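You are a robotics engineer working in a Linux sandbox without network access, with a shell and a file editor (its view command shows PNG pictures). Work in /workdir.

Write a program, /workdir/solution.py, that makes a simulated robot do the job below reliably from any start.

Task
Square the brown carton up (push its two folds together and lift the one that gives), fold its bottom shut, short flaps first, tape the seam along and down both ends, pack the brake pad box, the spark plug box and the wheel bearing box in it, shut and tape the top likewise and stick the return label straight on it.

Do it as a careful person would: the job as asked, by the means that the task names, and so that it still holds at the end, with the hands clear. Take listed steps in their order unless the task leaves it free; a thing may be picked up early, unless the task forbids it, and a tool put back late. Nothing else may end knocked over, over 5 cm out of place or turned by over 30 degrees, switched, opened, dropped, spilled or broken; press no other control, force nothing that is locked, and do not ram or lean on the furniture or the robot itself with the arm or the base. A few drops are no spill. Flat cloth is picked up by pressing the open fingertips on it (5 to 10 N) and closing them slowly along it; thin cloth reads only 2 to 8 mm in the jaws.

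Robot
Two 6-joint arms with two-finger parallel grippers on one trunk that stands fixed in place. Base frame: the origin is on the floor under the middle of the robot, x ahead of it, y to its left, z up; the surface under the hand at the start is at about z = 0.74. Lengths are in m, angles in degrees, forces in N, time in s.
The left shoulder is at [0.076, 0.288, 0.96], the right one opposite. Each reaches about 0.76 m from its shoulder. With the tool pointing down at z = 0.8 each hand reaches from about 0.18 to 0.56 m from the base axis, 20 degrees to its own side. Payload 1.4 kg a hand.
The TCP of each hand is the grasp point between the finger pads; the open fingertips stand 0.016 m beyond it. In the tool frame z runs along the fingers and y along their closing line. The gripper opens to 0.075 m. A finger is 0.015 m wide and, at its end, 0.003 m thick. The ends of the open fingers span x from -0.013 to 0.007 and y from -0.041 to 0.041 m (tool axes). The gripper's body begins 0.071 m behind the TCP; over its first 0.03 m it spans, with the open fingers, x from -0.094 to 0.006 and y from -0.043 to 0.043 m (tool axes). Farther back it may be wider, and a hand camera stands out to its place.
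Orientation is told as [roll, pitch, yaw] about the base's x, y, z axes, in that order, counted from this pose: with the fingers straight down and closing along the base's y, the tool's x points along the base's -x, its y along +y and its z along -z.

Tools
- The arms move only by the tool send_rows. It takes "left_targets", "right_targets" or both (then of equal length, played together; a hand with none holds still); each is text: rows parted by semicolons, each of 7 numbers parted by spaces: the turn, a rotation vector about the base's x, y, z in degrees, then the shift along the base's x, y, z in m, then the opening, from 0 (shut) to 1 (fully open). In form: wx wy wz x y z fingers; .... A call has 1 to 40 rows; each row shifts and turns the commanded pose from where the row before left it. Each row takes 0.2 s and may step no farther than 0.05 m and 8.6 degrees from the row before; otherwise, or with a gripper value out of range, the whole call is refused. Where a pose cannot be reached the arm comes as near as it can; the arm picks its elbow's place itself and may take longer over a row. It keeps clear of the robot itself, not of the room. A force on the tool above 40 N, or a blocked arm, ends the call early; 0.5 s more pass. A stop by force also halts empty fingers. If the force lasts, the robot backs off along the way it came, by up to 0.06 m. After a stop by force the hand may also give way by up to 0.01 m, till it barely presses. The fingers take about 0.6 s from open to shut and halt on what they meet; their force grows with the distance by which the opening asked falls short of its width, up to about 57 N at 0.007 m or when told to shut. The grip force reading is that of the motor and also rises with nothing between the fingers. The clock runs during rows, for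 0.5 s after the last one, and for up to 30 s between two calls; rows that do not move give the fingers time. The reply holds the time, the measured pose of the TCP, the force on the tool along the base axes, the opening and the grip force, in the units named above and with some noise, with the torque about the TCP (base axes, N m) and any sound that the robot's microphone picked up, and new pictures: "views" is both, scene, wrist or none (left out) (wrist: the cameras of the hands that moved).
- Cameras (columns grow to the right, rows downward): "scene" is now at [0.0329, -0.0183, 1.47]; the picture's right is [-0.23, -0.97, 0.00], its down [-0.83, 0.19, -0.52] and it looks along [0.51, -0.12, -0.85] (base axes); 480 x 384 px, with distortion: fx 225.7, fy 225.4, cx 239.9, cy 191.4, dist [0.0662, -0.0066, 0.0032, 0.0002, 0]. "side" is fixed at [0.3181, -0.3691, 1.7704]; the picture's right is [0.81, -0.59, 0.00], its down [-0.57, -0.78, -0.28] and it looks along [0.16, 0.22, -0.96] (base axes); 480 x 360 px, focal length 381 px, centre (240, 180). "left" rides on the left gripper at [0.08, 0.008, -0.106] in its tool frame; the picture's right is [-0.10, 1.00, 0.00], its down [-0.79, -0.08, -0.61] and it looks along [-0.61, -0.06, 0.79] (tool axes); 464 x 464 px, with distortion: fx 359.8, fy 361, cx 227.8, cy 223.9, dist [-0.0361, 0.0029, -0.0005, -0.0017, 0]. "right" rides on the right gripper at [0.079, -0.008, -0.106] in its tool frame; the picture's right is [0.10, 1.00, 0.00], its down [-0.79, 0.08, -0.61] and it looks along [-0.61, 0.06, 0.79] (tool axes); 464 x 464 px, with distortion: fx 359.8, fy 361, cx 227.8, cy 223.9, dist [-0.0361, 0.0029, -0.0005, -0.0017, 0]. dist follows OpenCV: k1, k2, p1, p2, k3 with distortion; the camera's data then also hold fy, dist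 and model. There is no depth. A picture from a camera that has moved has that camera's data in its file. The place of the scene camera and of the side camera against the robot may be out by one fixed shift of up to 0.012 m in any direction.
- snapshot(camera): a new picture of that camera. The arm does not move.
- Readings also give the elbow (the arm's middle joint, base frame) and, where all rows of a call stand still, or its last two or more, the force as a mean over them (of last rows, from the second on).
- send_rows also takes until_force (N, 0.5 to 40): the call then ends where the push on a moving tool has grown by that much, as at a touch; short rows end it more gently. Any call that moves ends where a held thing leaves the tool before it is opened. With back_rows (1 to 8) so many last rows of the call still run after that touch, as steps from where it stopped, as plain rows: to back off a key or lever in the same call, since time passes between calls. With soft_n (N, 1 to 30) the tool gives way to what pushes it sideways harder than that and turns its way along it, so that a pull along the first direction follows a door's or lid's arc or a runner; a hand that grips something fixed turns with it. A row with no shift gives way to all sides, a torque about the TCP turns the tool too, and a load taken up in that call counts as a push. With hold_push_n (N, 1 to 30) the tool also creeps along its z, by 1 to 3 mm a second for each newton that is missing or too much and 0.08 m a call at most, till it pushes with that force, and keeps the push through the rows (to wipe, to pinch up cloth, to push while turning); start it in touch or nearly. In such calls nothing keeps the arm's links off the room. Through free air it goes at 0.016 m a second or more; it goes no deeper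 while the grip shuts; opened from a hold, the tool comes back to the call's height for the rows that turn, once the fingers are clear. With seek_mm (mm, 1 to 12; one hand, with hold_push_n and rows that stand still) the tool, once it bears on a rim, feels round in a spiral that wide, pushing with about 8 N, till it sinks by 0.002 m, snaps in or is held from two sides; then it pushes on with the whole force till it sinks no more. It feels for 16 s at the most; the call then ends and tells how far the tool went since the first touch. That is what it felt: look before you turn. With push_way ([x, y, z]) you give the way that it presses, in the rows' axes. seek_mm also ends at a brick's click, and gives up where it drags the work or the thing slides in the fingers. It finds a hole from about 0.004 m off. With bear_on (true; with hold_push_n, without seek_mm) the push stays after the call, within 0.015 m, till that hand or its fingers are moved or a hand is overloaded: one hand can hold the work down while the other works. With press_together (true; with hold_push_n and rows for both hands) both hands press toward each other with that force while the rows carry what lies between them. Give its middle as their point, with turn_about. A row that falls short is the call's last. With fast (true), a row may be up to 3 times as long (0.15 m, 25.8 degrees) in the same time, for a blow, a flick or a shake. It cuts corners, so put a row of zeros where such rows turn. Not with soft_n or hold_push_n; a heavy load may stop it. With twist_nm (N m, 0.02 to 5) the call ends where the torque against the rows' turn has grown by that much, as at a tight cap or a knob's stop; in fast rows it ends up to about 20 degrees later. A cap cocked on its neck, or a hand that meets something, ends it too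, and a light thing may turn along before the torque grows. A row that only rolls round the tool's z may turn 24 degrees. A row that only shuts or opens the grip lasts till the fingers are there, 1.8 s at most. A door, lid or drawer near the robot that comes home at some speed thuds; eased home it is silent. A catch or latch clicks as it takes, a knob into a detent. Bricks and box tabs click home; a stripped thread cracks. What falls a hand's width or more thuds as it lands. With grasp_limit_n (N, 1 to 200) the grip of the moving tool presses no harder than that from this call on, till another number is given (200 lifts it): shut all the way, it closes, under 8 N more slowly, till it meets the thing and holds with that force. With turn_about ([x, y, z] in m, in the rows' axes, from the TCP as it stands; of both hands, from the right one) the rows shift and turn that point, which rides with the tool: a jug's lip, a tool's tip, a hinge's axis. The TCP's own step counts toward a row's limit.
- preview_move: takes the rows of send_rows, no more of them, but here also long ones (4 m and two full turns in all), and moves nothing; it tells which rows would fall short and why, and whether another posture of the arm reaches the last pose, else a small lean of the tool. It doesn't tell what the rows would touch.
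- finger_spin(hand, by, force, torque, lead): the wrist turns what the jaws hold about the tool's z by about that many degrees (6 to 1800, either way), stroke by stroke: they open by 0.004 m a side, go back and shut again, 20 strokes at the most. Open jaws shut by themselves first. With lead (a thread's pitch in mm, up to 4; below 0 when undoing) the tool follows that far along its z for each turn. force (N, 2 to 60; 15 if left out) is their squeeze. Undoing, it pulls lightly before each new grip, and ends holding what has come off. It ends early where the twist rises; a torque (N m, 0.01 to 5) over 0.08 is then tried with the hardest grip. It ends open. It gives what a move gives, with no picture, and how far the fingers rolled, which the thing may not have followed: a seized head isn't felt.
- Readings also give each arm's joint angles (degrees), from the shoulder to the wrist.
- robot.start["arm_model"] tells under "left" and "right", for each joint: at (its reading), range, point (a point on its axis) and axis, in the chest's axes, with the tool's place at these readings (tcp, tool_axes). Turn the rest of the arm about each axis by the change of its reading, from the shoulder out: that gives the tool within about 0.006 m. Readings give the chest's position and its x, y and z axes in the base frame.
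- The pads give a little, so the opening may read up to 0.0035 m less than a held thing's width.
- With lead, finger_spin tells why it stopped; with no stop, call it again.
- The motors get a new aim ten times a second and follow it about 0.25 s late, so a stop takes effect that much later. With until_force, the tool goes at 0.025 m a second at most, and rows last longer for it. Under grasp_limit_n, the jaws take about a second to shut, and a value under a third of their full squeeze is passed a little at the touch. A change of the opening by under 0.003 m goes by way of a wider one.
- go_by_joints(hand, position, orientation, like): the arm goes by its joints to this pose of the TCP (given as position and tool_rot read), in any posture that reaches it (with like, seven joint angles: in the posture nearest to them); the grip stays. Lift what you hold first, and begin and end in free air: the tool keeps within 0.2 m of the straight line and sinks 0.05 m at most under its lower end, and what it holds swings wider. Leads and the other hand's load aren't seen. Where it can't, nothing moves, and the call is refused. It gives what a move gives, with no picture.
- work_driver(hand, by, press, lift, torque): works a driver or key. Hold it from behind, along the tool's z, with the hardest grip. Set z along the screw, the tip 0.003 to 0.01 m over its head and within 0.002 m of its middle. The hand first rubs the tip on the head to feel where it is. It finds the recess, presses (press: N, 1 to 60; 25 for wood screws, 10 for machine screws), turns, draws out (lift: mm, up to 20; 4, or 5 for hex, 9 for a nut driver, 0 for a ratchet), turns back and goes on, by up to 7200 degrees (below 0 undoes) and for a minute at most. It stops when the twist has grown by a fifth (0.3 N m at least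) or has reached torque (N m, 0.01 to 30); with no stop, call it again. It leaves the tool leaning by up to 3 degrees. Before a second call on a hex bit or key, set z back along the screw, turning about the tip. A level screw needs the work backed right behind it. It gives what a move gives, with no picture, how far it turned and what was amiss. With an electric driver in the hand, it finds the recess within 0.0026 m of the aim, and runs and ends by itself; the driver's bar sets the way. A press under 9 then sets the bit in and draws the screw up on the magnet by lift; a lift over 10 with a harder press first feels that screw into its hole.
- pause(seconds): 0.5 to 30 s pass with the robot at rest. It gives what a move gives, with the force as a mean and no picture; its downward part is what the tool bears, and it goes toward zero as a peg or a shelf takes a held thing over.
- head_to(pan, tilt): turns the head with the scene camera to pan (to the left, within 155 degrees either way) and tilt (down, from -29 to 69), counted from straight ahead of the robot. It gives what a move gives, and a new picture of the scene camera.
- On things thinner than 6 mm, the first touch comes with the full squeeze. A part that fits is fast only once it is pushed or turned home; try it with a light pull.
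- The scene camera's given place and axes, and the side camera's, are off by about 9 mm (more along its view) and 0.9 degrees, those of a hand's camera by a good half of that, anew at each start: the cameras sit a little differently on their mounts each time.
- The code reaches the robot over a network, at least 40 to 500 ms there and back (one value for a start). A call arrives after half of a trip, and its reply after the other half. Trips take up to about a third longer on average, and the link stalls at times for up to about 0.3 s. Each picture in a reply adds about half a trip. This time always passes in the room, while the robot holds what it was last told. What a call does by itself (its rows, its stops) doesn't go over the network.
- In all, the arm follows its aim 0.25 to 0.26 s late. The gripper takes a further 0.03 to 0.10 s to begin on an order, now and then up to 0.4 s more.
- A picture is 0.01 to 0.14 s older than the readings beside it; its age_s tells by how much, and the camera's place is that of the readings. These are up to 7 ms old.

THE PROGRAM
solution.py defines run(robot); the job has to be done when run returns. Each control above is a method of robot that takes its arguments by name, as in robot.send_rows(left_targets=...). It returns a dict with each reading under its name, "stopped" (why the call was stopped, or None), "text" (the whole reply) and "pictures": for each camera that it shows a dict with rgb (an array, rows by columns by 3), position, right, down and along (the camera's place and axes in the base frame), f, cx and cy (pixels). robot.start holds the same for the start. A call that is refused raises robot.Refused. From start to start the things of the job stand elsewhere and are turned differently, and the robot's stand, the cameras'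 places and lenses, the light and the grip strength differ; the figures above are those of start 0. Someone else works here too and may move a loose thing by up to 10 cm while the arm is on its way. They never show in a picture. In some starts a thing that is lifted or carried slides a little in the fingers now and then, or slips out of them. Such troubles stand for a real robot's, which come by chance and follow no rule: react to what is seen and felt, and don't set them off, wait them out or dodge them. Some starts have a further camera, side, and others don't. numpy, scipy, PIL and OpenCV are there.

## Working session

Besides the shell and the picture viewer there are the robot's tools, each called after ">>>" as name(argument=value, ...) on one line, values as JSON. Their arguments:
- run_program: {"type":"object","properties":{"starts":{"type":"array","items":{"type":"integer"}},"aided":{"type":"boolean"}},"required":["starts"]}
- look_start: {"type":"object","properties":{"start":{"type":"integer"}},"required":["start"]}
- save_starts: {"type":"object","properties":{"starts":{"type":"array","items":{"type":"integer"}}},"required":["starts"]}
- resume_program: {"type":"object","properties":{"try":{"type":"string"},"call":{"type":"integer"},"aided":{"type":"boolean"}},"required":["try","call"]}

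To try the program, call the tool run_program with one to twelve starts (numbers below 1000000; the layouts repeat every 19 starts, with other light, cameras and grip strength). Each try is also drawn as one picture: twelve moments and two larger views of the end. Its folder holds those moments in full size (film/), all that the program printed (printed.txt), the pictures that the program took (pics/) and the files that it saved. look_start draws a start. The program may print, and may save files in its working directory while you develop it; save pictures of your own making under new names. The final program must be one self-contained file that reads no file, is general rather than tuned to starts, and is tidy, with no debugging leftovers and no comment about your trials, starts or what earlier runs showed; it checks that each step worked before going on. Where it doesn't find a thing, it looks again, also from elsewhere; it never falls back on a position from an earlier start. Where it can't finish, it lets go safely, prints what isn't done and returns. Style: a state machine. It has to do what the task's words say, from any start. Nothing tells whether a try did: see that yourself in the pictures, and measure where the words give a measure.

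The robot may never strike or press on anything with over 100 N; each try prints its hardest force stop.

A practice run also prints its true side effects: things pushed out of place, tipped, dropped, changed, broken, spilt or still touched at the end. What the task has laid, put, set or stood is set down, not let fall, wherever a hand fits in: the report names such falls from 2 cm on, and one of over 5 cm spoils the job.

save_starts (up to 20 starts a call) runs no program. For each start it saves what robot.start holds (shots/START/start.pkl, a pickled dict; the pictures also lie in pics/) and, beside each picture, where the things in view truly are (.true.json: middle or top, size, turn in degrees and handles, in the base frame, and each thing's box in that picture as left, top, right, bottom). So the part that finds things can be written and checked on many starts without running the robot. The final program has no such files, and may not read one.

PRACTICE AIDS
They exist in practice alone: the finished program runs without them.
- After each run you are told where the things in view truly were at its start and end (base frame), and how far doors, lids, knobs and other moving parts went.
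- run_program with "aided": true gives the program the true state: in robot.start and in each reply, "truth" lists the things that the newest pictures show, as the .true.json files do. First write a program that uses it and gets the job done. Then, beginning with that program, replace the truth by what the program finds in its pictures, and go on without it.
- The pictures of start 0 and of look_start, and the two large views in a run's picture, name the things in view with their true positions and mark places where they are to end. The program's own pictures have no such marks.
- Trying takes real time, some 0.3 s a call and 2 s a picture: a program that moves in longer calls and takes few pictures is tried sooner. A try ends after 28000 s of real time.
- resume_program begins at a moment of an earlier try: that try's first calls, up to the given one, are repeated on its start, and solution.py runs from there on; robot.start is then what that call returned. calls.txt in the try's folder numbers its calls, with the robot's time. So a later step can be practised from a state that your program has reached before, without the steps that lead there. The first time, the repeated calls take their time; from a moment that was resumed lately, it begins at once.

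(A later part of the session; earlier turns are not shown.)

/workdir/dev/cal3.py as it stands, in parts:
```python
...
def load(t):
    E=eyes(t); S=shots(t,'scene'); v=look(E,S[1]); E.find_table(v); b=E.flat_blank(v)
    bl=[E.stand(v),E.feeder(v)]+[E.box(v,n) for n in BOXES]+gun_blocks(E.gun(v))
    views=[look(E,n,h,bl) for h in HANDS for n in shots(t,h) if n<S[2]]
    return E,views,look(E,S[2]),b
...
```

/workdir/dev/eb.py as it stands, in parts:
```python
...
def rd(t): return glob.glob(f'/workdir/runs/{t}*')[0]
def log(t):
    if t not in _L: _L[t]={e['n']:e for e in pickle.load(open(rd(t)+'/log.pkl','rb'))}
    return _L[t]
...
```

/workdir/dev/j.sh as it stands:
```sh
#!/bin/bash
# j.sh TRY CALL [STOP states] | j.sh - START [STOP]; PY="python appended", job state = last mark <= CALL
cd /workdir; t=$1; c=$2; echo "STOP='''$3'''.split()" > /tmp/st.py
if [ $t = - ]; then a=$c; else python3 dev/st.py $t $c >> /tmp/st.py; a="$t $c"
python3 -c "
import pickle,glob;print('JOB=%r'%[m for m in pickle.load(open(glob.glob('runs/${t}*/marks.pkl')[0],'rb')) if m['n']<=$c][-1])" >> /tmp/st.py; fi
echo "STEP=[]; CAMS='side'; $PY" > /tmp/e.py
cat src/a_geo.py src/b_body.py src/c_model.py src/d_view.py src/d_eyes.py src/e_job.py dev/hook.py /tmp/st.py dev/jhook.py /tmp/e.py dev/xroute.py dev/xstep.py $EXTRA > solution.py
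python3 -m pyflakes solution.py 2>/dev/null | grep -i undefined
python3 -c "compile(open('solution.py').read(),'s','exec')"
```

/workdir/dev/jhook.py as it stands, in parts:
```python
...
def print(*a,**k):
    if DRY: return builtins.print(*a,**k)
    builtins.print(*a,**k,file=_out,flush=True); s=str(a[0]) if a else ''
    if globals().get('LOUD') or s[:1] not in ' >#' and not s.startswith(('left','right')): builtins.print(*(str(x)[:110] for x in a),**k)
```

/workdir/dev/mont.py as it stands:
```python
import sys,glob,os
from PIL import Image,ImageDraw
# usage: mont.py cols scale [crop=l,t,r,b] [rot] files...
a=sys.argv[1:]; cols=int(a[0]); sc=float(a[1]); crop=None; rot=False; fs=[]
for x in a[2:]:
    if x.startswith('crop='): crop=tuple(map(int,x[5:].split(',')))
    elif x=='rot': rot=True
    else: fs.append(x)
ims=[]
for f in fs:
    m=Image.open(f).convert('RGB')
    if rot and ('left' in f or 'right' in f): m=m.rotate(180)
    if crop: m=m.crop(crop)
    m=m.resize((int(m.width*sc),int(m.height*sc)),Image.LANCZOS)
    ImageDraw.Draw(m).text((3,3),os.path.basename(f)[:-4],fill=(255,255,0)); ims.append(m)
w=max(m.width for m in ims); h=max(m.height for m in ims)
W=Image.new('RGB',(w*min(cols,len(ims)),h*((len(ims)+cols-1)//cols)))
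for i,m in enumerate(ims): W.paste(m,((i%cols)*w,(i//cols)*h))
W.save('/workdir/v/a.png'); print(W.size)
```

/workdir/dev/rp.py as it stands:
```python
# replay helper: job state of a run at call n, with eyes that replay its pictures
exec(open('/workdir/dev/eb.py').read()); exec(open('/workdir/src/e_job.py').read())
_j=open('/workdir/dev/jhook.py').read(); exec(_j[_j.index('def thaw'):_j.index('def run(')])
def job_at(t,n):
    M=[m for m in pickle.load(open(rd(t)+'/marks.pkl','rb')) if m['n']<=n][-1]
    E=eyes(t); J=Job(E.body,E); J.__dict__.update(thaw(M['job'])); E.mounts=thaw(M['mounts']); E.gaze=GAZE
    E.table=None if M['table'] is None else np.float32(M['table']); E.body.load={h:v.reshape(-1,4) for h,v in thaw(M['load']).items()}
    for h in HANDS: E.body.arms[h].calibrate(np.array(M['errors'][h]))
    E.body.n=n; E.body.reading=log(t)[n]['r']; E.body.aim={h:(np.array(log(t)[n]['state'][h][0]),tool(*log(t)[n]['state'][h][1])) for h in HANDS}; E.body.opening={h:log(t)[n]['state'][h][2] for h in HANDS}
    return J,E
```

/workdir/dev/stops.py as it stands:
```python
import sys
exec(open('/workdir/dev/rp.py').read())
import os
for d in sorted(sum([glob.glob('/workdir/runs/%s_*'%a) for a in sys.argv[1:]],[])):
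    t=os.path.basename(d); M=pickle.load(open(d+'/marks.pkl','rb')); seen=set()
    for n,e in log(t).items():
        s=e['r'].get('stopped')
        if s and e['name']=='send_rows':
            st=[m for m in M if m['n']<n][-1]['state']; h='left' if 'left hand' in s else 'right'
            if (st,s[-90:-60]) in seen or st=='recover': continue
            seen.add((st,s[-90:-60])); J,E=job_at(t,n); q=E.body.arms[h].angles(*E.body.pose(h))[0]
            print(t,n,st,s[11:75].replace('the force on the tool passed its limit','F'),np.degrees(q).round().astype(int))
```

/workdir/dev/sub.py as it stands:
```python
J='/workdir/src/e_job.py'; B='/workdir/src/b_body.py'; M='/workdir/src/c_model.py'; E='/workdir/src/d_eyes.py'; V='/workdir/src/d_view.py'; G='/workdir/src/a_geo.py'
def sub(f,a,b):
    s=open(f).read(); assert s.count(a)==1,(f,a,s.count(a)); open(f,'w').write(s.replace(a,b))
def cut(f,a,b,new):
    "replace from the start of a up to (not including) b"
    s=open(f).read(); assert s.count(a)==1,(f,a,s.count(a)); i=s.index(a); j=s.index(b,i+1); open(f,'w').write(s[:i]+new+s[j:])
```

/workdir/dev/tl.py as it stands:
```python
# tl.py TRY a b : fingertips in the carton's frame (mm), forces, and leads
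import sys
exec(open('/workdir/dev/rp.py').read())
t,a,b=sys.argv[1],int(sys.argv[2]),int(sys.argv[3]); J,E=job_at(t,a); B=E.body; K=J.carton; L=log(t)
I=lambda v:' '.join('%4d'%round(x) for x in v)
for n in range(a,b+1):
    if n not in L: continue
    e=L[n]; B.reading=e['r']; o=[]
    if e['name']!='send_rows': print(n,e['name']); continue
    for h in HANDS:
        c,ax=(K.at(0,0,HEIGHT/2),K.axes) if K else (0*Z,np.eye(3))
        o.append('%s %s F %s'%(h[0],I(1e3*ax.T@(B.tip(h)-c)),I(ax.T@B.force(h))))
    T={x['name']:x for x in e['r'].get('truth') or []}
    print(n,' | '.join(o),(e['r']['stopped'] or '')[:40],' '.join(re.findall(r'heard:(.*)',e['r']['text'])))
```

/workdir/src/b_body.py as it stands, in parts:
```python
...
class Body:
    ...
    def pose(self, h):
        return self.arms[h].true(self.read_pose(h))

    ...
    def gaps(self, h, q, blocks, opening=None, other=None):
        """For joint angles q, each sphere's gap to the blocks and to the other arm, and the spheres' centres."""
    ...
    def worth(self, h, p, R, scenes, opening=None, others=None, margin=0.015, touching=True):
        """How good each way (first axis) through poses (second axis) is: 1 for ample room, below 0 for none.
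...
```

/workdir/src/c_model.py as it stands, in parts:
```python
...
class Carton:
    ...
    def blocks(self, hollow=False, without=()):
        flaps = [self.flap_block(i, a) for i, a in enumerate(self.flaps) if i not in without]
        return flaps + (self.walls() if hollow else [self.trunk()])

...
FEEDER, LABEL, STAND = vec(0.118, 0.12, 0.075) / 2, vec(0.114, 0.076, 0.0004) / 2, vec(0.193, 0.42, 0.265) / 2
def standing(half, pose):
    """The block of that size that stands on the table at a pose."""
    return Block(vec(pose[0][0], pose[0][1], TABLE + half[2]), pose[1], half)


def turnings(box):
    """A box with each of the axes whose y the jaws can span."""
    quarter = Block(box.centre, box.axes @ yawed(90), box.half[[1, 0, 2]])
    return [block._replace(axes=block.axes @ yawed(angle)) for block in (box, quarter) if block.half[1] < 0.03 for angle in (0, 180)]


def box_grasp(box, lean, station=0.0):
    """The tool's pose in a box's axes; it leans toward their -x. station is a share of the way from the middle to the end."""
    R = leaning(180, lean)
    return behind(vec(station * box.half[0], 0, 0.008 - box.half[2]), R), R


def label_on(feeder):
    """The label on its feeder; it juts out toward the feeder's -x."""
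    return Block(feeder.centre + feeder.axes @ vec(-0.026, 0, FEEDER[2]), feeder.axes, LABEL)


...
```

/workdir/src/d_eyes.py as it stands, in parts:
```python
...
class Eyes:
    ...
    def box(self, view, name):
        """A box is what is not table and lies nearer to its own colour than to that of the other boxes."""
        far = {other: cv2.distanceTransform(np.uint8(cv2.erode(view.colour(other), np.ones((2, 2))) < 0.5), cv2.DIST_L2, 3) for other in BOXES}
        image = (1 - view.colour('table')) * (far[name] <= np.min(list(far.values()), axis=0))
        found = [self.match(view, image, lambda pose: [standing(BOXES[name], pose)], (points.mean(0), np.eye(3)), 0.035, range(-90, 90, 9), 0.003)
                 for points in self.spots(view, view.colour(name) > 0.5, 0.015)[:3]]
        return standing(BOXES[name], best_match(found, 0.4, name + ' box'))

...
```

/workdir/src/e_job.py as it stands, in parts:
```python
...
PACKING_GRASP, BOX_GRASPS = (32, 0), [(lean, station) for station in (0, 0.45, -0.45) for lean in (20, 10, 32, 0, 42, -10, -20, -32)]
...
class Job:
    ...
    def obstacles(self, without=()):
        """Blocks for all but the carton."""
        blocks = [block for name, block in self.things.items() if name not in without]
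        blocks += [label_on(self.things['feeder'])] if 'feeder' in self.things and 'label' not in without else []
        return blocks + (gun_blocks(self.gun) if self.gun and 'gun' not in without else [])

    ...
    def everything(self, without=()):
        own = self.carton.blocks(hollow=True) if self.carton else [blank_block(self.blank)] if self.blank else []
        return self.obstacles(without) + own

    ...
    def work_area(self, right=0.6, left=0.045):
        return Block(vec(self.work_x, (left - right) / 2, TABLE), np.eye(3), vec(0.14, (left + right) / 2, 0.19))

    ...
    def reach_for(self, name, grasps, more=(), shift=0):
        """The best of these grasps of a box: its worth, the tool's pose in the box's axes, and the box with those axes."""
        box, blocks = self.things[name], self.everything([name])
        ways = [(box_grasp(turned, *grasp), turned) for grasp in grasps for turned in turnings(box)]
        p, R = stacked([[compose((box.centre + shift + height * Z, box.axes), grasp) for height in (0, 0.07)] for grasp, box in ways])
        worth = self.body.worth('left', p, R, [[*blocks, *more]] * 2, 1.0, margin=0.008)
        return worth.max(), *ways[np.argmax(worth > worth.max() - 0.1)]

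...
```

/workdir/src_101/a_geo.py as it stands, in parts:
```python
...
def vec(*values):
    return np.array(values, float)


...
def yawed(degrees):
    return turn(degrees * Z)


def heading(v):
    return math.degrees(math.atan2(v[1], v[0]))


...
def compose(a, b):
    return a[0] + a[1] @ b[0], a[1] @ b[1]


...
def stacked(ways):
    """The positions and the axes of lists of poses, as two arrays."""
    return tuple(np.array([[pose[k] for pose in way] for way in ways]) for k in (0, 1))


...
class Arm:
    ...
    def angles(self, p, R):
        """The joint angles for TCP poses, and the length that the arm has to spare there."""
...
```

View /workdir/v/a.png

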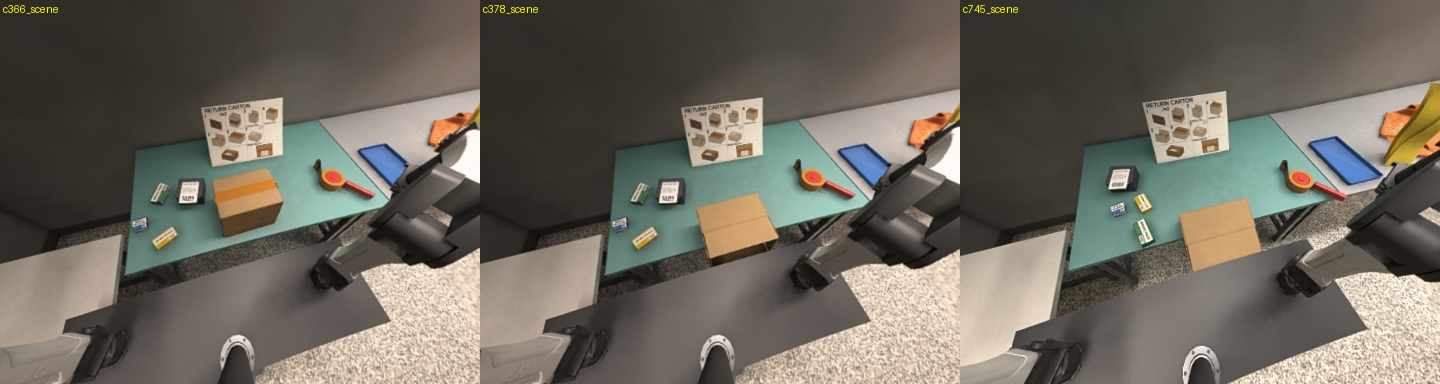

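```bash
cd /workdir && PY="STEP=['carry']; CAMS='side'; MAXREC=0" dev/j.sh 102_start53 366 "pack recover"
```

```text
(no output)
```

>>> resume_program(try="102_start53", call=366, aided=true)

```text
start 53: the program ran to its end; ended at 748 s after 45 calls; force stops 0; side effects: none; picture: runs/103_start53/film.png
truly, at the start (base frame, m): brown carton middle [0.536, -0.175, 0.742], turned -102.0 degrees; brake pad box middle [0.536, 0.193, 0.757], turned 5.0 degrees; brown carton inside top [0.492, -0.166, 0.828], turned -102.0 degrees; spark plug box middle [0.423, 0.07, 0.753], turned -63.0 degrees; wheel bearing box middle [0.332, 0.056, 0.752], turned -83.0 degrees; return label middle [0.539, 0.075, 0.815], turned -103.0 degrees; brown carton front bottom flap middle [0.444, -0.157, 0.742], turned to 0.0 degrees (shut 90.0, open 0.0); brown carton left bottom flap middle [0.455, -0.123, 0.749], turned to 0.0 degrees (shut 90.0, open 0.0); brown carton back bottom flap middle [0.41, -0.323, 0.752], turned to 0.0 degrees (shut 90.0, open 0.0); brown carton left wall middle [0.543, -0.141, 0.749], turned to 2.0 degrees (shut 90.0, open 0.0); brown carton back wall middle [0.502, -0.342, 0.752], turned to 178.0 degrees (shut 90.0, open 0.0); label feeder middle [0.565, 0.07, 0.777], turned -103.0 degrees; brown carton left top flap middle [0.631, -0.159, 0.749], turned to 0.0 degrees (shut 90.0, open 0.0); brown carton front top flap middle [0.628, -0.194, 0.742], turned to 0.0 degrees (shut 90.0, open 0.0); brown carton back top flap middle [0.594, -0.361, 0.752], turned to 0.0 degrees (shut 90.0, open 0.0)
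truly, at the end (base frame, m): brown carton middle [0.436, -0.142, 0.792], turned -83.0 degrees; brake pad box middle [0.607, 0.218, 0.757], turned -23.0 degrees; brown carton inside top [0.35, -0.154, 0.748], turned -83.0 degrees; spark plug box middle [0.372, 0.202, 0.753], turned -63.0 degrees; wheel bearing box middle [0.466, 0.304, 0.752], turned -83.0 degrees; return label middle [0.539, 0.075, 0.815], turned -103.0 degrees; brown carton right top flap middle [0.366, -0.278, 0.882], turned to 0.0 degrees (shut 90.0, open 0.0); red tape gun middle [0.437, -0.656, 0.769], turned 35.0 degrees; brown carton right wall middle [0.366, -0.278, 0.792], turned to 87.8 degrees (shut 90.0, open 0.0); brown carton back top flap middle [0.265, -0.171, 0.886], turned to 1.1 degrees (shut 90.0, open 0.0); brown carton back wall middle [0.265, -0.171, 0.792], turned to 92.2 degrees (shut 90.0, open 0.0); brown carton right bottom flap middle [0.359, -0.235, 0.746], turned to 89.9 degrees (shut 90.0, open 0.0)
truly, parts that move: brown carton front bottom flap turns from 90 (shut) to 0 (open) degrees: 0 at the start, -1.5 to 90.5 on the way, 90.2 at the end; brown carton left bottom flap turns from 90 (shut) to 0 (open) degrees: 0 at the start, 0 to 172 on the way, 89.9 at the end; brown carton back bottom flap turns from 90 (shut) to 0 (open) degrees: 0 at the start, -21 to 90.3 on the way, 90.1 at the end; brown carton left wall turns from 90 (shut) to 0 (open) degrees: 2 at the start, 2 to 135 on the way, 87.8 at the end; brown carton back wall turns from 90 (shut) to 0 (open) degrees: 178 at the start, 45 to 178 on the way, 92.2 at the end; brown carton left top flap turns from 90 (shut) to 0 (open) degrees: 0 at the start, 0 to 1.1 on the way, 0.6 at the end; brown carton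 front top flap turns from 90 (shut) to 0 (open) degrees: 0 at the start, -12.8 to 8.4 on the way, 0.4 at the end; brown carton back top flap turns from 90 (shut) to 0 (open) degrees: 0 at the start, -0.4 to 2 on the way, 1.1 at the end
373 l [ 0.329 -0.035  0.871] F [-1.  9.  0.] r [ 0.341 -0.282  0.861] F [ -0. -10.  -2.] [0.32, -0.158, 0.877] -87.0 90 lw 88 rw 88 lbf 92 rbf 93 fbf 90 bbf 90 bw 92
375 l [ 0.331 -0.035  0.882] F [-1.  8. -2.] r [ 0.343 -0.282  0.88 ] F [ 0. -8. -2.] [0.322, -0.158, 0.894] -86.0 95 lw 88 rw 88 lbf 92 rbf 93 fbf 90 bbf 90 bw 92
377 l [ 0.331 -0.036  0.919] F [-1.  7.  0.] r [ 0.34  -0.284  0.915] F [ 1. -9. -2.] [0.324, -0.158, 0.937] -86.0 114 lw 88 rw 88 lbf 92 rbf 93 fbf 90 bbf 90 bw 92
379 l [ 0.323 -0.03   0.932] F [-0.  7. -2.] r [ 0.329 -0.278  0.937] F [-2. -7. -2.] [0.351, -0.151, 0.961] -86.0 168 lw 88 rw 88 lbf 90 rbf 91 fbf 90 bbf 90 bw 92
381 l [ 0.32  -0.03   0.955] F [-3. 10. -1.] r [ 0.327 -0.276  0.948] F [-0. -7. -2.] [0.355, -0.152, 0.975] -86.0 155 lw 88 rw 88 lbf 90 rbf 90 fbf 90 bbf 90 bw 92
383 l [ 0.322 -0.026  0.949] F [-3.  9. -2.] r [ 0.326 -0.273  0.946] F [-2. -8. -1.] [0.35, -0.148, 0.975] -87.0 168 lw 88 rw 88 lbf 90 rbf 90 fbf 90 bbf 90 bw 92
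385 l [ 0.328 -0.025  0.932] F [-2.  8.  0.] r [ 0.331 -0.271  0.934] F [-2. -7. -1.] [0.356, -0.146, 0.96] -87.0 167 lw 88 rw 88 lbf 90 rbf 90 fbf 90 bbf 90 bw 92
387 l [ 0.328 -0.026  0.924] F [0. 8. 0.] r [ 0.329 -0.272  0.923] F [-0. -9. -0.] [0.356, -0.148, 0.95] -88.0 167 lw 88 rw 88 lbf 90 rbf 90 fbf 90 bbf 90 bw 92
389 l [ 0.354 -0.027  0.904] F [-3.  8.  0.] r [ 0.357 -0.274  0.904] F [-2. -8. -1.] [0.384, -0.148, 0.93] -87.0 164 lw 88 rw 88 lbf 90 rbf 90 fbf 90 bbf 90 bw 92
391 l [ 0.373 -0.025  0.892] F [-4. 10.  3.] r [ 0.373 -0.272  0.887] F [-2. -8.  1.] [0.401, -0.147, 0.922] -89.0 162 rw 88 lw 88 rbf 90 lbf 90 fbf 90 bbf 90 bw 92
393 l [ 0.375 -0.023  0.89 ] F [-1.  1.  1.] r [ 0.378 -0.275  0.883] F [-1.  0.  1.] [0.395, -0.147, 0.922] -91.0 165 rw 88 lw 88 rbf 90 lbf 90 fbf 90 bbf 90 bw 92
395 l [0.381 0.002 0.879] F [ 1. -1. -0.] r [ 0.382 -0.302  0.882] F [-2.  1.  0.] [0.384, -0.147, 0.915] -92.0 180 lw 88 rw 88 rbf 90 lbf 90 fbf 90 bbf 90
```

```bash
cd /workdir; for s in 40 48 43 47 52; do echo "== $s"; grep -v "^  *c[0-9]" runs/102_start$s/dev.txt | sed -n '/take_label/,$p' | cut -c1-200 | head -16; done; python3 - <<'EOF'
exec(open('/workdir/dev/rp.py').read())
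for t in ('102_start40','102_start48','102_start43','102_start47','102_start52','101_start19','101_start20','101_start26'):
    Ms=pickle.load(open(rd(t)+'/marks.pkl','rb')); L=log(t)
    i=[k for k,m in enumerate(Ms) if m['state']=='take_label'][0]
    print(t,[(n,L[n]['r']['left_opening'],round(L[n]['r']['left_gripper_force'])) for n in range(Ms[i+1]['n']-7,Ms[i+1]['n']+1)])
EOF
sed -n 1,14p runs/102_start54/dev.txt | cut -c1-300
```

```text
== 40
## 583 take_label
   close label 0.96 -0.004
   label (30, 0, 1) 0.7 False [-0.0065  0.004  -0.0021]
Trouble in take_label: the hand missed the label ['run:2359', 'step:2250', 'take_label:2199'].
## 600 recover
   K 607 [ 417 -192] 129 [90 90 90 90] | true [ 477 -141] -52 bw 92 btf 90
## 607 take_label
   close label 0.2 -0.0
Trouble in take_label: the label is not where it was ['take_label:2189', 'label_close_by:1220', 'close_by:1209'].
## 609 recover
Trouble in recover: the label feeder is not seen ['seek:1399', 'feeder:1162', 'best_match:1001'].
Trouble in recover: the label feeder is not seen ['seek:1399', 'feeder:1162', 'best_match:1001'].
Trouble in recover: the label feeder is not seen ['seek:1399', 'feeder:1162', 'best_match:1001'].
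== 48
## 610 take_label
   close label 0.98 -0.004
   label (30, 0, 1) 0.7 False [-0.0056  0.0088 -0.0021]
## 627 stick_label
## 651 check_label
   K 653 [ 414 -195] 129 [90 90 90 90] | true [ 473 -139] -51 bw 92 btf 90 rtf 90
The label lies 1 degrees off the seam.
## 654 return_gun
   close tape gun 1.0 -0.001
   in hand [ 0.0029  0.0008 -0.0088  0.3101 -0.7813] 0.42
## 671 done
== 43
## 638 take_label
   close label 0.96 -0.002
   label (30, 0, 1) 0.7 False [-0.0002  0.0031 -0.0008]
## 655 stick_label
## 679 check_label
   K 681 [ 410 -194] 128 [90 90 90 90] | true [ 483 -138] -52 bw 92 btf 90 rtf 90
The label lies 0 degrees off the seam.
## 682 return_gun
   close tape gun 0.95 -0.001
   in hand [-0.  0. -0.  0.  0.] 0.0
## 699 done
== 47
## 576 take_label
   close label 0.98 -0.006
   label (30, 0, 1) 0.7 False [ 0.0038  0.0012 -0.0029]
## 593 stick_label
## 617 check_label
   K 619 [ 411 -189] 131 [90 90 90 90] | true [ 483 -124] -49 bw 90 btf 90
The label lies 1 degrees off the seam.
## 620 return_gun
   close tape gun 0.94 -0.008
   in hand [-0.0037  0.0021 -0.0001  0.1709  1.4026] 0.91
## 637 done
== 52
## 593 take_label
   close label 0.98 -0.002
   label (30, 0, 1) 0.7 False [ 0.0011  0.001  -0.0009]
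## 610 stick_label
## 634 check_label
   K 636 [ 414 -184] 129 [90 90 90 90] | true [ 477 -116] -51 bw 92 btf 90 rtf 90
The label lies 0 degrees off the seam.
## 637 return_gun
   close tape gun 0.97 -0.001
   in hand [-0.0088 -0.0005 -0.0013 -0.6403  0.2215] 0.9
Trouble in return_gun: the label feeder is not seen ['seek:1399', 'feeder:1162', 'best_match:1001'].
## 667 recover
Trouble in recover: the label feeder is not seen ['seek:1399', 'feeder:1162', 'best_match:1001'].
Trouble in recover: the label feeder is not seen ['seek:1399', 'feeder:1162', 'best_match:1001'].
Trouble in recover: the label feeder is not seen ['seek:1399', 'feeder:1162', 'best_match:1001'].
Trouble in recover: the label feeder is not seen ['seek:1399', 'feeder:1162', 'best_match:1001'].
102_start40 [(593, 0.0259, 0), (594, 0.0001, 52), (595, 0.0001, 52), (596, 0.0001, 52), (597, 0.0001, 51), (598, 0.0001, 52), (599, 0.0001, 52), (600, 0.0001, 52)]
102_start48 [(620, 0.0272, 0), (621, 0.0003, 58), (622, 0.0003, 58), (623, 0.0003, 57), (624, 0.0003, 58), (625, 0.0004, 58), (626, 0.0004, 58), (627, 0.0004, 58)]
102_start43 [(648, 0.027, 0), (649, 0.0003, 57), (650, 0.0003, 57), (651, 0.0003, 57), (652, 0.0003, 57), (653, 0.0003, 57), (654, 0.0003, 57), (655, 0.0003, 57)]
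102_start47 [(586, 0.0273, 0), (587, 0.0004, 57), (588, 0.0004, 58), (589, 0.0004, 58), (590, 0.0004, 58), (591, 0.0004, 58), (592, 0.0004, 58), (593, 0.0004, 58)]
102_start52 [(603, 0.0259, 0), (604, 0.0002, 51), (605, 0.0002, 51), (606, 0.0002, 52), (607, 0.0002, 51), (608, 0.0002, 51), (609, 0.0002, 52), (610, 0.0002, 51)]
101_start19 [(645, 0.0269, 0), (646, 0.0002, 57), (647, 0.0002, 56), (648, 0.0003, 57), (649, 0.0002, 56), (650, 0.0002, 57), (651, 0.0002, 57), (652, 0.0002, 57)]
101_start20 [(549, 0.0266, 0), (550, 0.0001, 55), (551, 0.0001, 55), (552, 0.0001, 55), (553, 0.0002, 55), (554, 0.0001, 55), (555, 0.0002, 55), (556, 0.0002, 55)]
101_start26 [(612, 0.0269, 0), (613, 0.0003, 58), (614, 0.0003, 58), (615, 0.0003, 58), (616, 0.0003, 58), (617, 0.0003, 58), (618, 0.0003, 58), (619, 0.0003, 58)]
## 0 survey
   calibrated 16 1.0 1.4 0
   vs|feeder [-9 -1] 0|spark [-7  0] 2|brake [-5  1] -2|bearing [-6  0] 0|gun [-8  7] -0|blank [-5  0] 1
## 44 clear
   rest [ 0.45 -0.62  0.77] 34.99999999999999 0.78
   close tape gun 1.0 -0.002
   in hand [ 0.0004  0.0008 -0.0005  0.5261 -0.1974] 0.69
   close spark box 0.94 -0.003
   aside spark [0.58  0.2   0.751] 0.9
   close bearing box 1.0 -0.0
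Trouble in clear: a move was cut short: stopped in row 2 (left hand): the force on the tool passed its limit at 40 N (the readings are from after the stop); the command ['track:321', 'follow:2424', 'follow:314'].
## 86 recover
## 92 clear
   close bearing box 1.0 -0.0
```

```bash
cd /workdir && ls runs/102_start40/c60* runs/102_start52/c6[16]*; python3 dev/mont.py 3 1 runs/102_start40/c609_left.png runs/102_start40/c607_scene.png runs/102_start52/c613_scene.png runs/102_start52/c654_scene.png runs/102_start52/c595_left.png runs/102_start54/c0[78]?_left.png; python3 dev/tl.py 102_start54 78 92; python3 dev/stops.py 102_start54 | head -20
```

```text
runs/102_start40/c604_scene.png
runs/102_start40/c606_left.png
runs/102_start40/c609_left.png
runs/102_start52/c613_scene.png
runs/102_start52/c662_right.png
runs/102_start52/c664_scene.png
runs/102_start52/c665_scene.png
runs/102_start52/c666_scene.png
runs/102_start52/c667_scene.png
78 l  582  201  751 F   -3    2    0 | r  172 -552 1001 F    1   -1    1  
79 l  578  200  794 F   -1    1   -1 | r  172 -552 1001 F    0   -2    1  
80 l  178  557 1005 F    1    1    1 | r  172 -552 1001 F    0   -2    1  
81 snapshot
82 l  301  253  849 F    0    1    2 | r  172 -552 1001 F    1   -2    1  
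83 snapshot
84 l  286  274  815 F   -1   -1    4 | r  172 -552 1001 F    0   -2    1  
85 l  287  273  813 F   -7    5   18 | r  172 -552 1001 F    0   -1    1  
86 l  295  265  814 F    0    1    1 | r  172 -552 1001 F    0    0    0 stopped in row 2 (left hand): the force  
87 l  296  265  815 F   -1    0    3 | r  172 -552 1001 F    1    0    1  
88 l  287  284  961 F    1    0   -1 | r  172 -551 1000 F    1    1    0  
89 l  173  549  990 F    0    0   -2 | r  172 -551 1000 F    0    0    0  
90 l  171  549  990 F    1    0   -1 | r  172 -551 1000 F    0    0    0  
91 go_by_joints
92 snapshotTraceback (most recent call last):
  File "/workdir/dev/mont.py", line 11, in <module>
    m=Image.open(f).convert('RGB')
      ~~~~~~~~~~^^^
    fp = builtins.open(filename, "rb")
FileNotFoundError: [Errno 2] No such file or directory: 'runs/102_start40/c607_scene.png'
```

View /workdir/v/a.png

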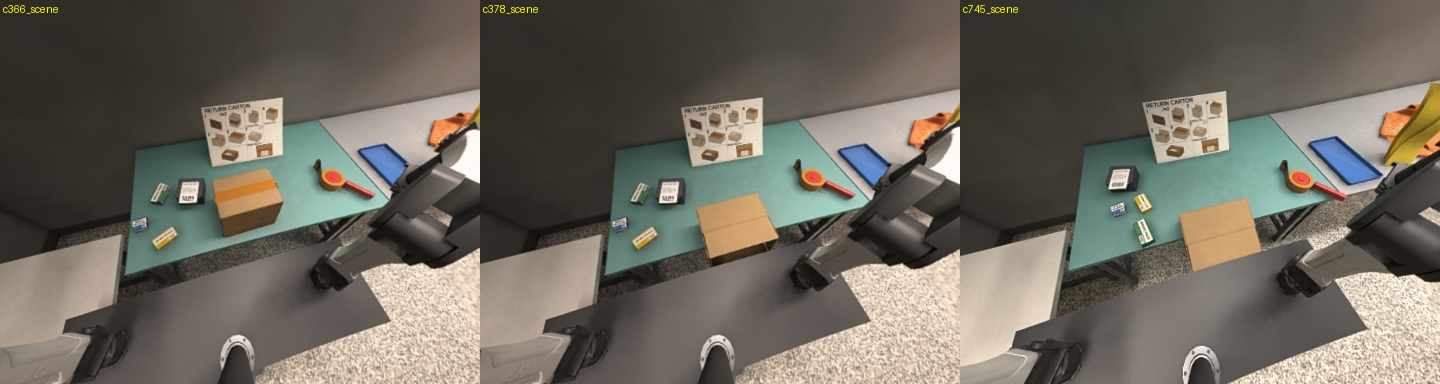

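```bash
cd /workdir && python3 dev/mont.py 3 1 runs/102_start40/c609_left.png runs/102_start40/c604_scene.png runs/102_start52/c613_scene.png runs/102_start52/c664_scene.png runs/102_start54/c083_left.png runs/102_start54/c081_scene.png; python3 - <<'EOF'
exec(open('/workdir/dev/rp.py').read())
J,E=job_at('102_start54',86); B=E.body; L=log('102_start54')
print({k:(v.centre.round(3),round(heading(v.axes[:,0])),v.half) for k,v in J.things.items()})
B.reading=L[85]['r']; p,R=B.pose('left'); print(p,R.round(2))
q=B.arms['left'].angles(p,R)[0]
for n,b in J.things.items():
    g,c=B.gaps('left',q,[b],1.0,False); k=g[4:].argmin()+4; print(n,g[k].round(3),k,c[k].round(3))
for t in L[81]['r']['truth']+L[83]['r']['truth']: 
    if 'feeder' in t['name'] or 'label' in t['name'] or 'bearing' in t['name']: print(t)
print(FEEDER,LABEL,label_on(J.things['feeder']))
EOF
sed -n 110,230p src/c_model.py
```

```text
(1440, 928)
{'stand': (array([ 0.713, -0.131,  0.847]), -10, array([0.06 , 0.21 , 0.146])), 'feeder': (array([0.409, 0.256, 0.778]), -1, array([0.059 , 0.06  , 0.0375])), 'brake': (array([0.257, 0.128, 0.757]), 78, array([0.0525, 0.027 , 0.017 ])), 'bearing': (array([0.294, 0.265, 0.752]), -74, array([0.027, 0.027, 0.012])), 'spark': (array([0.583, 0.191, 0.753]), -73, array([0.045, 0.024, 0.013]))}
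[0.2837 0.2819 0.8254] [[ 0.21 -0.96  0.2 ]
 [-0.76 -0.29 -0.58]
 [ 0.62 -0.03 -0.79]]
stand 0.022 20 [0.205 0.355 0.825]
feeder 0.022 20 [0.205 0.355 0.825]
brake 0.022 20 [0.205 0.355 0.825]
bearing 0.022 20 [0.205 0.355 0.825]
spark 0.022 20 [0.205 0.355 0.825]
{'name': 'wheel bearing box', 'centre': [0.3, 0.265, 0.752], 'size': [0.054, 0.054, 0.024], 'yaw': 106.0, 'tilt': 0, 'foot_top_z': [0.74, 0.764]}
{'name': 'return label', 'centre': [0.392, 0.258, 0.815], 'size': [0.076, 0.114, 0.0], 'yaw': -91.0, 'tilt': 0, 'foot_top_z': [0.814, 0.816]}
{'name': 'label feeder', 'centre': [0.418, 0.257, 0.777], 'size': [0.12, 0.118, 0.075], 'yaw': -91.0, 'tilt': 0, 'foot_top_z': [0.74, 0.815]}
{'name': 'wheel bearing box', 'centre': [0.3, 0.265, 0.752], 'size': [0.054, 0.054, 0.024], 'yaw': 106.0, 'tilt': 0, 'foot_top_z': [0.74, 0.764]}
{'name': 'return label', 'centre': [0.392, 0.258, 0.815], 'size': [0.076, 0.114, 0.0], 'yaw': -91.0, 'tilt': 0, 'foot_top_z': [0.814, 0.816]}
{'name': 'label feeder', 'centre': [0.418, 0.257, 0.777], 'size': [0.12, 0.118, 0.075], 'yaw': -91.0, 'tilt': 0, 'foot_top_z': [0.74, 0.815]}
[0.059  0.06   0.0375] [0.057  0.038  0.0002] Block(centre=array([0.3835, 0.2567, 0.815 ]), axes=array([[ 0.9999,  0.0113,  0.    ],
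       [-0.0113,  0.9999,  0.    ],
       [ 0.    ,  0.    ,  1.    ]]), half=array([0.057 , 0.038 , 0.0002]))


def finger_outline():
    """Points along the edges of the shut fingers, in tool axes."""
    z, knots = np.linspace(TIP, -0.06, 26), [-TIP, 0.002, 0.018, 0.035, 0.06]
    back = np.interp(-z, knots, [-0.010, -0.021, -0.038, -0.056, -0.086])
    thick = np.interp(-z, knots, [0.003, 0.008, 0.013, 0.021, 0.036])
    return np.vstack([np.column_stack([x + 0 * z, s * k * thick, z]) for x, k in ((back, 0.8), (0.006, 1)) for s in (1, -1)])


FINGER_OUTLINE = finger_outline()
Blank = namedtuple('Blank', 'fold axes angle')
Blank.__doc__ = """The carton before it is square: the middle of its left fold on the table, axes with x from the right
fold to the left one, and the angle by which its narrow walls have risen."""


def blank_block(blank):
    lean, rise = WIDTH * math.cos(math.radians(blank.angle)), WIDTH * math.sin(math.radians(blank.angle)) + 0.008
    left, right = max(0, -lean), -LENGTH - max(0, lean)
    return Block(blank.fold + blank.axes @ vec((left + right) / 2, 0, rise / 2), blank.axes, vec(left - right, HEIGHT + 2 * FLAP, rise) / 2)


def blank_plates(blank):
    """The four walls, each with its flaps."""
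    rising = blank.axes @ turn(blank.angle * Y)
    low, rise = blank.fold + CARD / 2 * Z, -WIDTH * rising[:, 0]
    along, over = -LENGTH * blank.axes[:, 0], CARD * rising[:, 2] * math.cos(math.radians(blank.angle))
    wide, narrow = vec(LENGTH, HEIGHT + 2 * FLAP + 0.002, CARD) / 2, vec(WIDTH, HEIGHT + 2 * FLAP - 0.006, CARD) / 2
    return [Block(low + along / 2, blank.axes, wide), Block(low + along + rise / 2, rising, narrow),
            Block(low + over + rise / 2, rising, narrow), Block(low + over + rise + along / 2, blank.axes, wide)]


def nudged(pose, x):
    """A pose shifted by x[0] and x[1] on the table and turned by x[2] degrees."""
    return pose[0] + vec(x[0], x[1], 0), yawed(x[2]) @ pose[1]


# ---------------------------------------------------------------- the other things

BOXES = {'spark': vec(0.09, 0.048, 0.026) / 2, 'brake': vec(0.105, 0.054, 0.034) / 2, 'bearing': vec(0.054, 0.054, 0.024) / 2}
FEEDER, LABEL, STAND = vec(0.118, 0.12, 0.075) / 2, vec(0.114, 0.076, 0.0004) / 2, vec(0.193, 0.42, 0.265) / 2


def standing(half, pose):
    """The block of that size that stands on the table at a pose."""
    return Block(vec(pose[0][0], pose[0][1], TABLE + half[2]), pose[1], half)


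def turnings(box):
    """A box with each of the axes whose y the jaws can span."""
    quarter = Block(box.centre, box.axes @ yawed(90), box.half[[1, 0, 2]])
    return [block._replace(axes=block.axes @ yawed(angle)) for block in (box, quarter) if block.half[1] < 0.03 for angle in (0, 180)]


def box_grasp(box, lean, station=0.0):
    """The tool's pose in a box's axes; it leans toward their -x. station is a share of the way from the middle to the end."""
    R = leaning(180, lean)
    return behind(vec(station * box.half[0], 0, 0.008 - box.half[2]), R), R


def label_on(feeder):
    """The label on its feeder; it juts out toward the feeder's -x."""
    return Block(feeder.centre + feeder.axes @ vec(-0.026, 0, FEEDER[2]), feeder.axes, LABEL)


def label_pinch(axes, dip, skew, flip):
    """Tool axes with the jaws above and below a label that runs along the x of these axes and dips by that angle."""
    return axes @ turn(dip * Y) @ yawed(skew) @ np.column_stack([flip * Y, flip * Z, X])


def sheet_on(stand, depth=0.002):
    """The leaflet that leans on its stand, as a slab that reaches that far back."""
    axes = stand.axes @ turn(25 * Y)
    return Block(stand.centre - 0.03 * stand.axes[:, 0] + depth / 2 * axes[:, 0], axes, vec(depth / 2, STAND[1], 0.146))


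ROLLER, ROLLER_RADIUS, GUN_MIDDLE, GUN_WEIGHT = vec(0.103, -0.058, 0), 0.01, vec(-0.0365, -0.0085, 0), 3.6
GUN_SPHERES = np.array([(0.03 * math.cos(a), 0.03 * math.sin(a), 0, 0.033) for a in np.arange(6) * math.pi / 3]
                       + [(0.105, -0.058, w, 0.013) for w in (-0.015, 0.015)] + [(0.07, -0.035, 0, 0.028)]
                       + [(u, -0.027, 0, 0.017) for u in (-0.12, -0.145, -0.172)])


def gun_blocks(gun):
    """A gun's pose is its hub, and axes with x from the handle to the head and z along the hub."""
    return [Block(gun[0] + gun[1] @ vec(0.03, -0.005, 0), gun[1], vec(0.087, 0.062, 0.029)),
            Block(gun[0] + gun[1] @ vec(-0.124, -0.027, 0), gun[1], vec(0.064, 0.011, 0.017))]


def disc(centre, axes, radius, half_height, sides):
    """Blocks that make up a regular prism."""
    half = vec(radius, radius * math.tan(math.pi / sides), half_height)
    return [Block(centre, axes @ yawed(angle), half) for angle in np.arange(0, 180, 360 / sides)]


def gun_handle(gun):
    return Block(gun[0] + gun[1] @ vec(-0.124, -0.027, 0), gun[1], vec(0.064, 0.0095, 0.015))


def gun_red_parts(gun):
    """The handle and the upper cap of the hub, as the gun lies on either side."""
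    return [gun_handle(gun)] + disc(gun[0] + 0.024 * Z, gun[1], 0.0365, 0.001, 12)


def gun_grasp(pitch, backward):
    """The tool's pose in the gun's axes."""
    return vec(-0.09, -0.027, -0.004), tool(0, -pitch, 0) @ yawed(180 * backward)


def gun_rolling(roller, way, lean):
    """The gun upright on its roller, its handle leaning by that many degrees along the way."""
    along = -Z * math.cos(math.radians(lean)) - way * math.sin(math.radians(lean))
    hub = np.cross(Z, way)
    axes = np.column_stack([along, np.cross(hub, along), hub])
    return roller - axes @ ROLLER, axes
```

View /workdir/v/a.png

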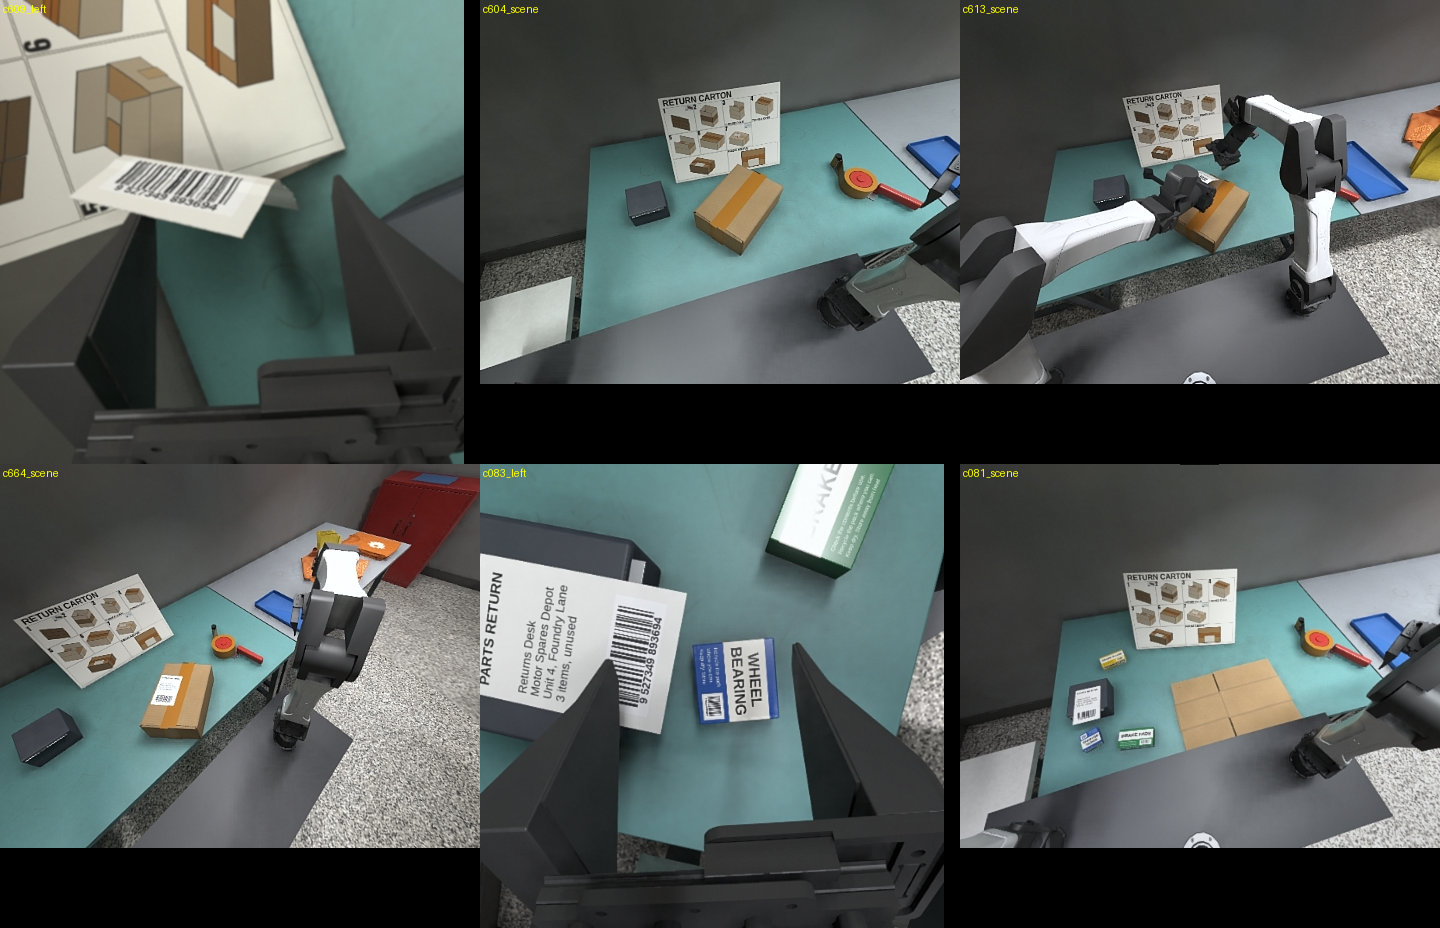

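```bash
cd /workdir && python3 - <<'EOF'
exec(open('/workdir/dev/sub.py').read())
sub(J,"""        blocks += [label_on(self.things['feeder'])] if 'feeder' in self.things and 'label' not in without else []
""","""        if 'feeder' in self.things and 'label' not in without:
            blocks.append(standing(vec(*LABEL[:2] + 0.006, FEEDER[2]), label_on(self.things['feeder'])))
""")
EOF
cat > /tmp/t.py <<'EOF'
exec(open('/workdir/dev/rp.py').read())
Ms=pickle.load(open(rd('102_start42')+'/marks.pkl','rb')); print([(m['n'],m['state']) for m in Ms])
J,E=job_at('102_start42',Ms[1]['n'])
print({k:(v.centre.round(3),round(heading(v.axes[:,0]))) for k,v in J.things.items()},J.work_x,E.table[:,0].round(2).tolist())
del J.things['spark']
b=J.things['brake']
import time; t=time.time()
for rot in (0,45,90):
  J.things['brake']=b._replace(axes=yawed(rot)@b.axes); print('rot',rot)
  for dx in (0.06,0.04,0.02,0,-0.02):
    print('%.2f'%dx,' '.join('%5.1f'%J.reach_for('brake',BOX_GRASPS,shift=vec(dx,dy,0))[0] for dy in np.arange(0.2,-0.16,-0.025)))
print(time.time()-t)
for t,n,name in (('102_start46',187,'spark'),('102_start54',580,'bearing')):
    J,E=job_at(t,n); box=J.things[name]; print(box.centre,heading(box.axes[:,0]))
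    for tb in turnings(box):
        g=box_grasp(tb,*PACKING_GRASP)
        print([ (E.body.worth('left',*stacked([[compose((tb.centre+h*Z,tb.axes),g)]]),[J.everything([name])+m],1.0,margin=0.008)).round(2) for h in (0,0.07) for m in ([],[J.work_area(left=0.02)])])
EOF
python3 /tmp/t.py
```

```text
[(0, 'survey'), (44, 'clear'), (65, 'clear'), (80, 'clear'), (95, 'clear'), (107, 'clear'), (122, 'clear'), (134, 'clear'), (146, 'clear')]
{'stand': (array([ 0.786, -0.248,  0.847]), 1), 'feeder': (array([0.407, 0.133, 0.778]), -29), 'spark': (array([0.244, 0.038, 0.753]), 4), 'brake': (array([0.25 , 0.165, 0.757]), -12), 'bearing': (array([0.391, 0.294, 0.752]), -55)} 0.39 [[0.8799999952316284, 0.3499999940395355], [0.8799999952316284, 0.3700000047683716], [0.8700000047683716, 0.3799999952316284], [0.8700000047683716, 0.38999998569488525], [0.8500000238418579, 0.38999998569488525], [0.8199999928474426, 0.38999998569488525], [0.7900000214576721, 0.38999998569488525], [0.7599999904632568, 0.38999998569488525], [0.7300000190734863, 0.4000000059604645], [0.4699999988079071, 0.4000000059604645], [0.27000001072883606, 0.4000000059604645], [0.20000000298023224, 0.4000000059604645], [0.20000000298023224, 0.4000000059604645], [0.1899999976158142, 0.4000000059604645], [0.1899999976158142, 0.4000000059604645], [0.1899999976158142, 0.4000000059604645], [0.1899999976158142, 0.4000000059604645], [0.1899999976158142, 0.4000000059604645], [0.1899999976158142, 0.4000000059604645], [0.18000000715255737, 0.38999998569488525], [0.18000000715255737, 0.38999998569488525], [0.18000000715255737, 0.38999998569488525], [0.18000000715255737, 0.3799999952316284], [0.1599999964237213, -0.550000011920929], [0.1599999964237213, -0.6600000262260437], [0.1599999964237213, -0.6899999976158142], [0.1599999964237213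, -0.699999988079071], [0.20999999344348907, -0.7900000214576721], [0.20999999344348907, -0.800000011920929], [0.2199999988079071, -0.800000011920929], [0.28999999165534973, -0.800000011920929], [0.8100000023841858, -0.800000011920929], [0.8199999928474426, -0.800000011920929], [0.8299999833106995, -0.800000011920929], [0.8399999737739563, -0.800000011920929], [0.8500000238418579, -0.800000011920929], [0.8500000238418579, -0.800000011920929], [0.8600000143051147, -0.800000011920929], [0.8600000143051147, -0.7900000214576721], [0.8700000047683716, -0.7900000214576721], [0.8700000047683716, -0.7799999713897705], [0.8700000047683716, -0.7799999713897705], [0.8700000047683716, -0.7699999809265137], [0.8700000047683716, -0.6200000047683716], [0.8799999952316284, 0.18000000715255737]]
rot 0
0.06   1.0   1.0   1.0   1.0   0.3  -0.4  -1.1  -1.8  -1.0  -1.4  -2.3  -2.1  -1.3   0.1   1.0
0.04   1.0   1.0   1.0   0.8  -0.0  -0.7  -0.8  -0.9  -0.7  -0.9  -1.9  -1.2  -0.9  -0.0   1.0
0.02   1.0   1.0   1.0   1.0   0.8  -0.3  -0.9  -0.9  -0.9  -1.0  -1.5  -1.2  -0.6   0.6   1.0
0.00   1.0   1.0   1.0   1.0   0.8   0.1   0.0   0.1   0.1  -0.5  -1.5  -1.2  -0.8   1.0   1.0
-0.02   1.0   1.0   1.0   1.0   1.0   1.0   0.1   0.1   0.1   0.1   0.1  -0.3   0.5   1.0   1.0
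rot 45
0.06   1.0   1.0   1.0   1.0   1.0   0.5  -0.4  -1.6   1.0   1.0   1.0   1.0   1.0   1.0   1.0
0.04   1.0   1.0   1.0   1.0   1.0  -0.0  -0.3  -0.3   0.6   1.0   1.0   1.0   1.0   1.0   1.0
0.02   1.0   1.0   1.0   1.0   1.0   0.0   0.2  -0.3   0.3   1.0   1.0   1.0   1.0   1.0   1.0
0.00   1.0   1.0   1.0   1.0   1.0   1.0  -0.2  -0.4  -0.4   0.6   1.0   1.0   1.0   1.0   1.0
-0.02   1.0   1.0   1.0   1.0   1.0   1.0   1.0   0.1  -1.1   0.2   0.3   0.3   0.7   1.0   1.0
rot 90
0.06   1.0   1.0   1.0   1.0   1.0   1.0   1.0  -1.4  -4.6  -1.9   1.0   1.0   1.0   1.0   1.0
0.04   1.0   1.0   1.0   1.0   1.0   1.0   1.0  -0.3  -0.7   1.0   1.0   1.0   1.0   1.0   1.0
0.02   1.0   1.0   1.0   1.0   1.0   1.0   1.0   0.8   1.0   1.0   1.0   1.0   1.0   1.0   1.0
0.00   1.0   1.0   1.0   1.0   1.0   1.0   1.0   1.0   1.0   0.1   0.3   0.6   1.0   1.0   1.0
-0.02   1.0   0.3   0.3   0.3   0.3   0.3   0.3   0.3   0.3   0.3   0.3  -0.3  -0.2  -0.2  -0.2
1.7413272857666016
[0.456  0.2096 0.753 ] 55.95478397783547
[array([-5.3]), array([-5.3]), array([-5.3]), array([-5.3])]
[array([1.]), array([1.]), array([1.]), array([1.])]
[0.2724 0.3542 0.752 ] -11.840176077807136
[array([-9.09]), array([-9.09]), array([-9.09]), array([-9.09])]
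[array([-7.09]), array([-7.09]), array([-0.96]), array([-0.96])]
[array([-6.84]), array([-6.84]), array([-6.84]), array([-6.84])]
[array([-0.88]), array([-0.88]), array([1.]), array([1.])]
```

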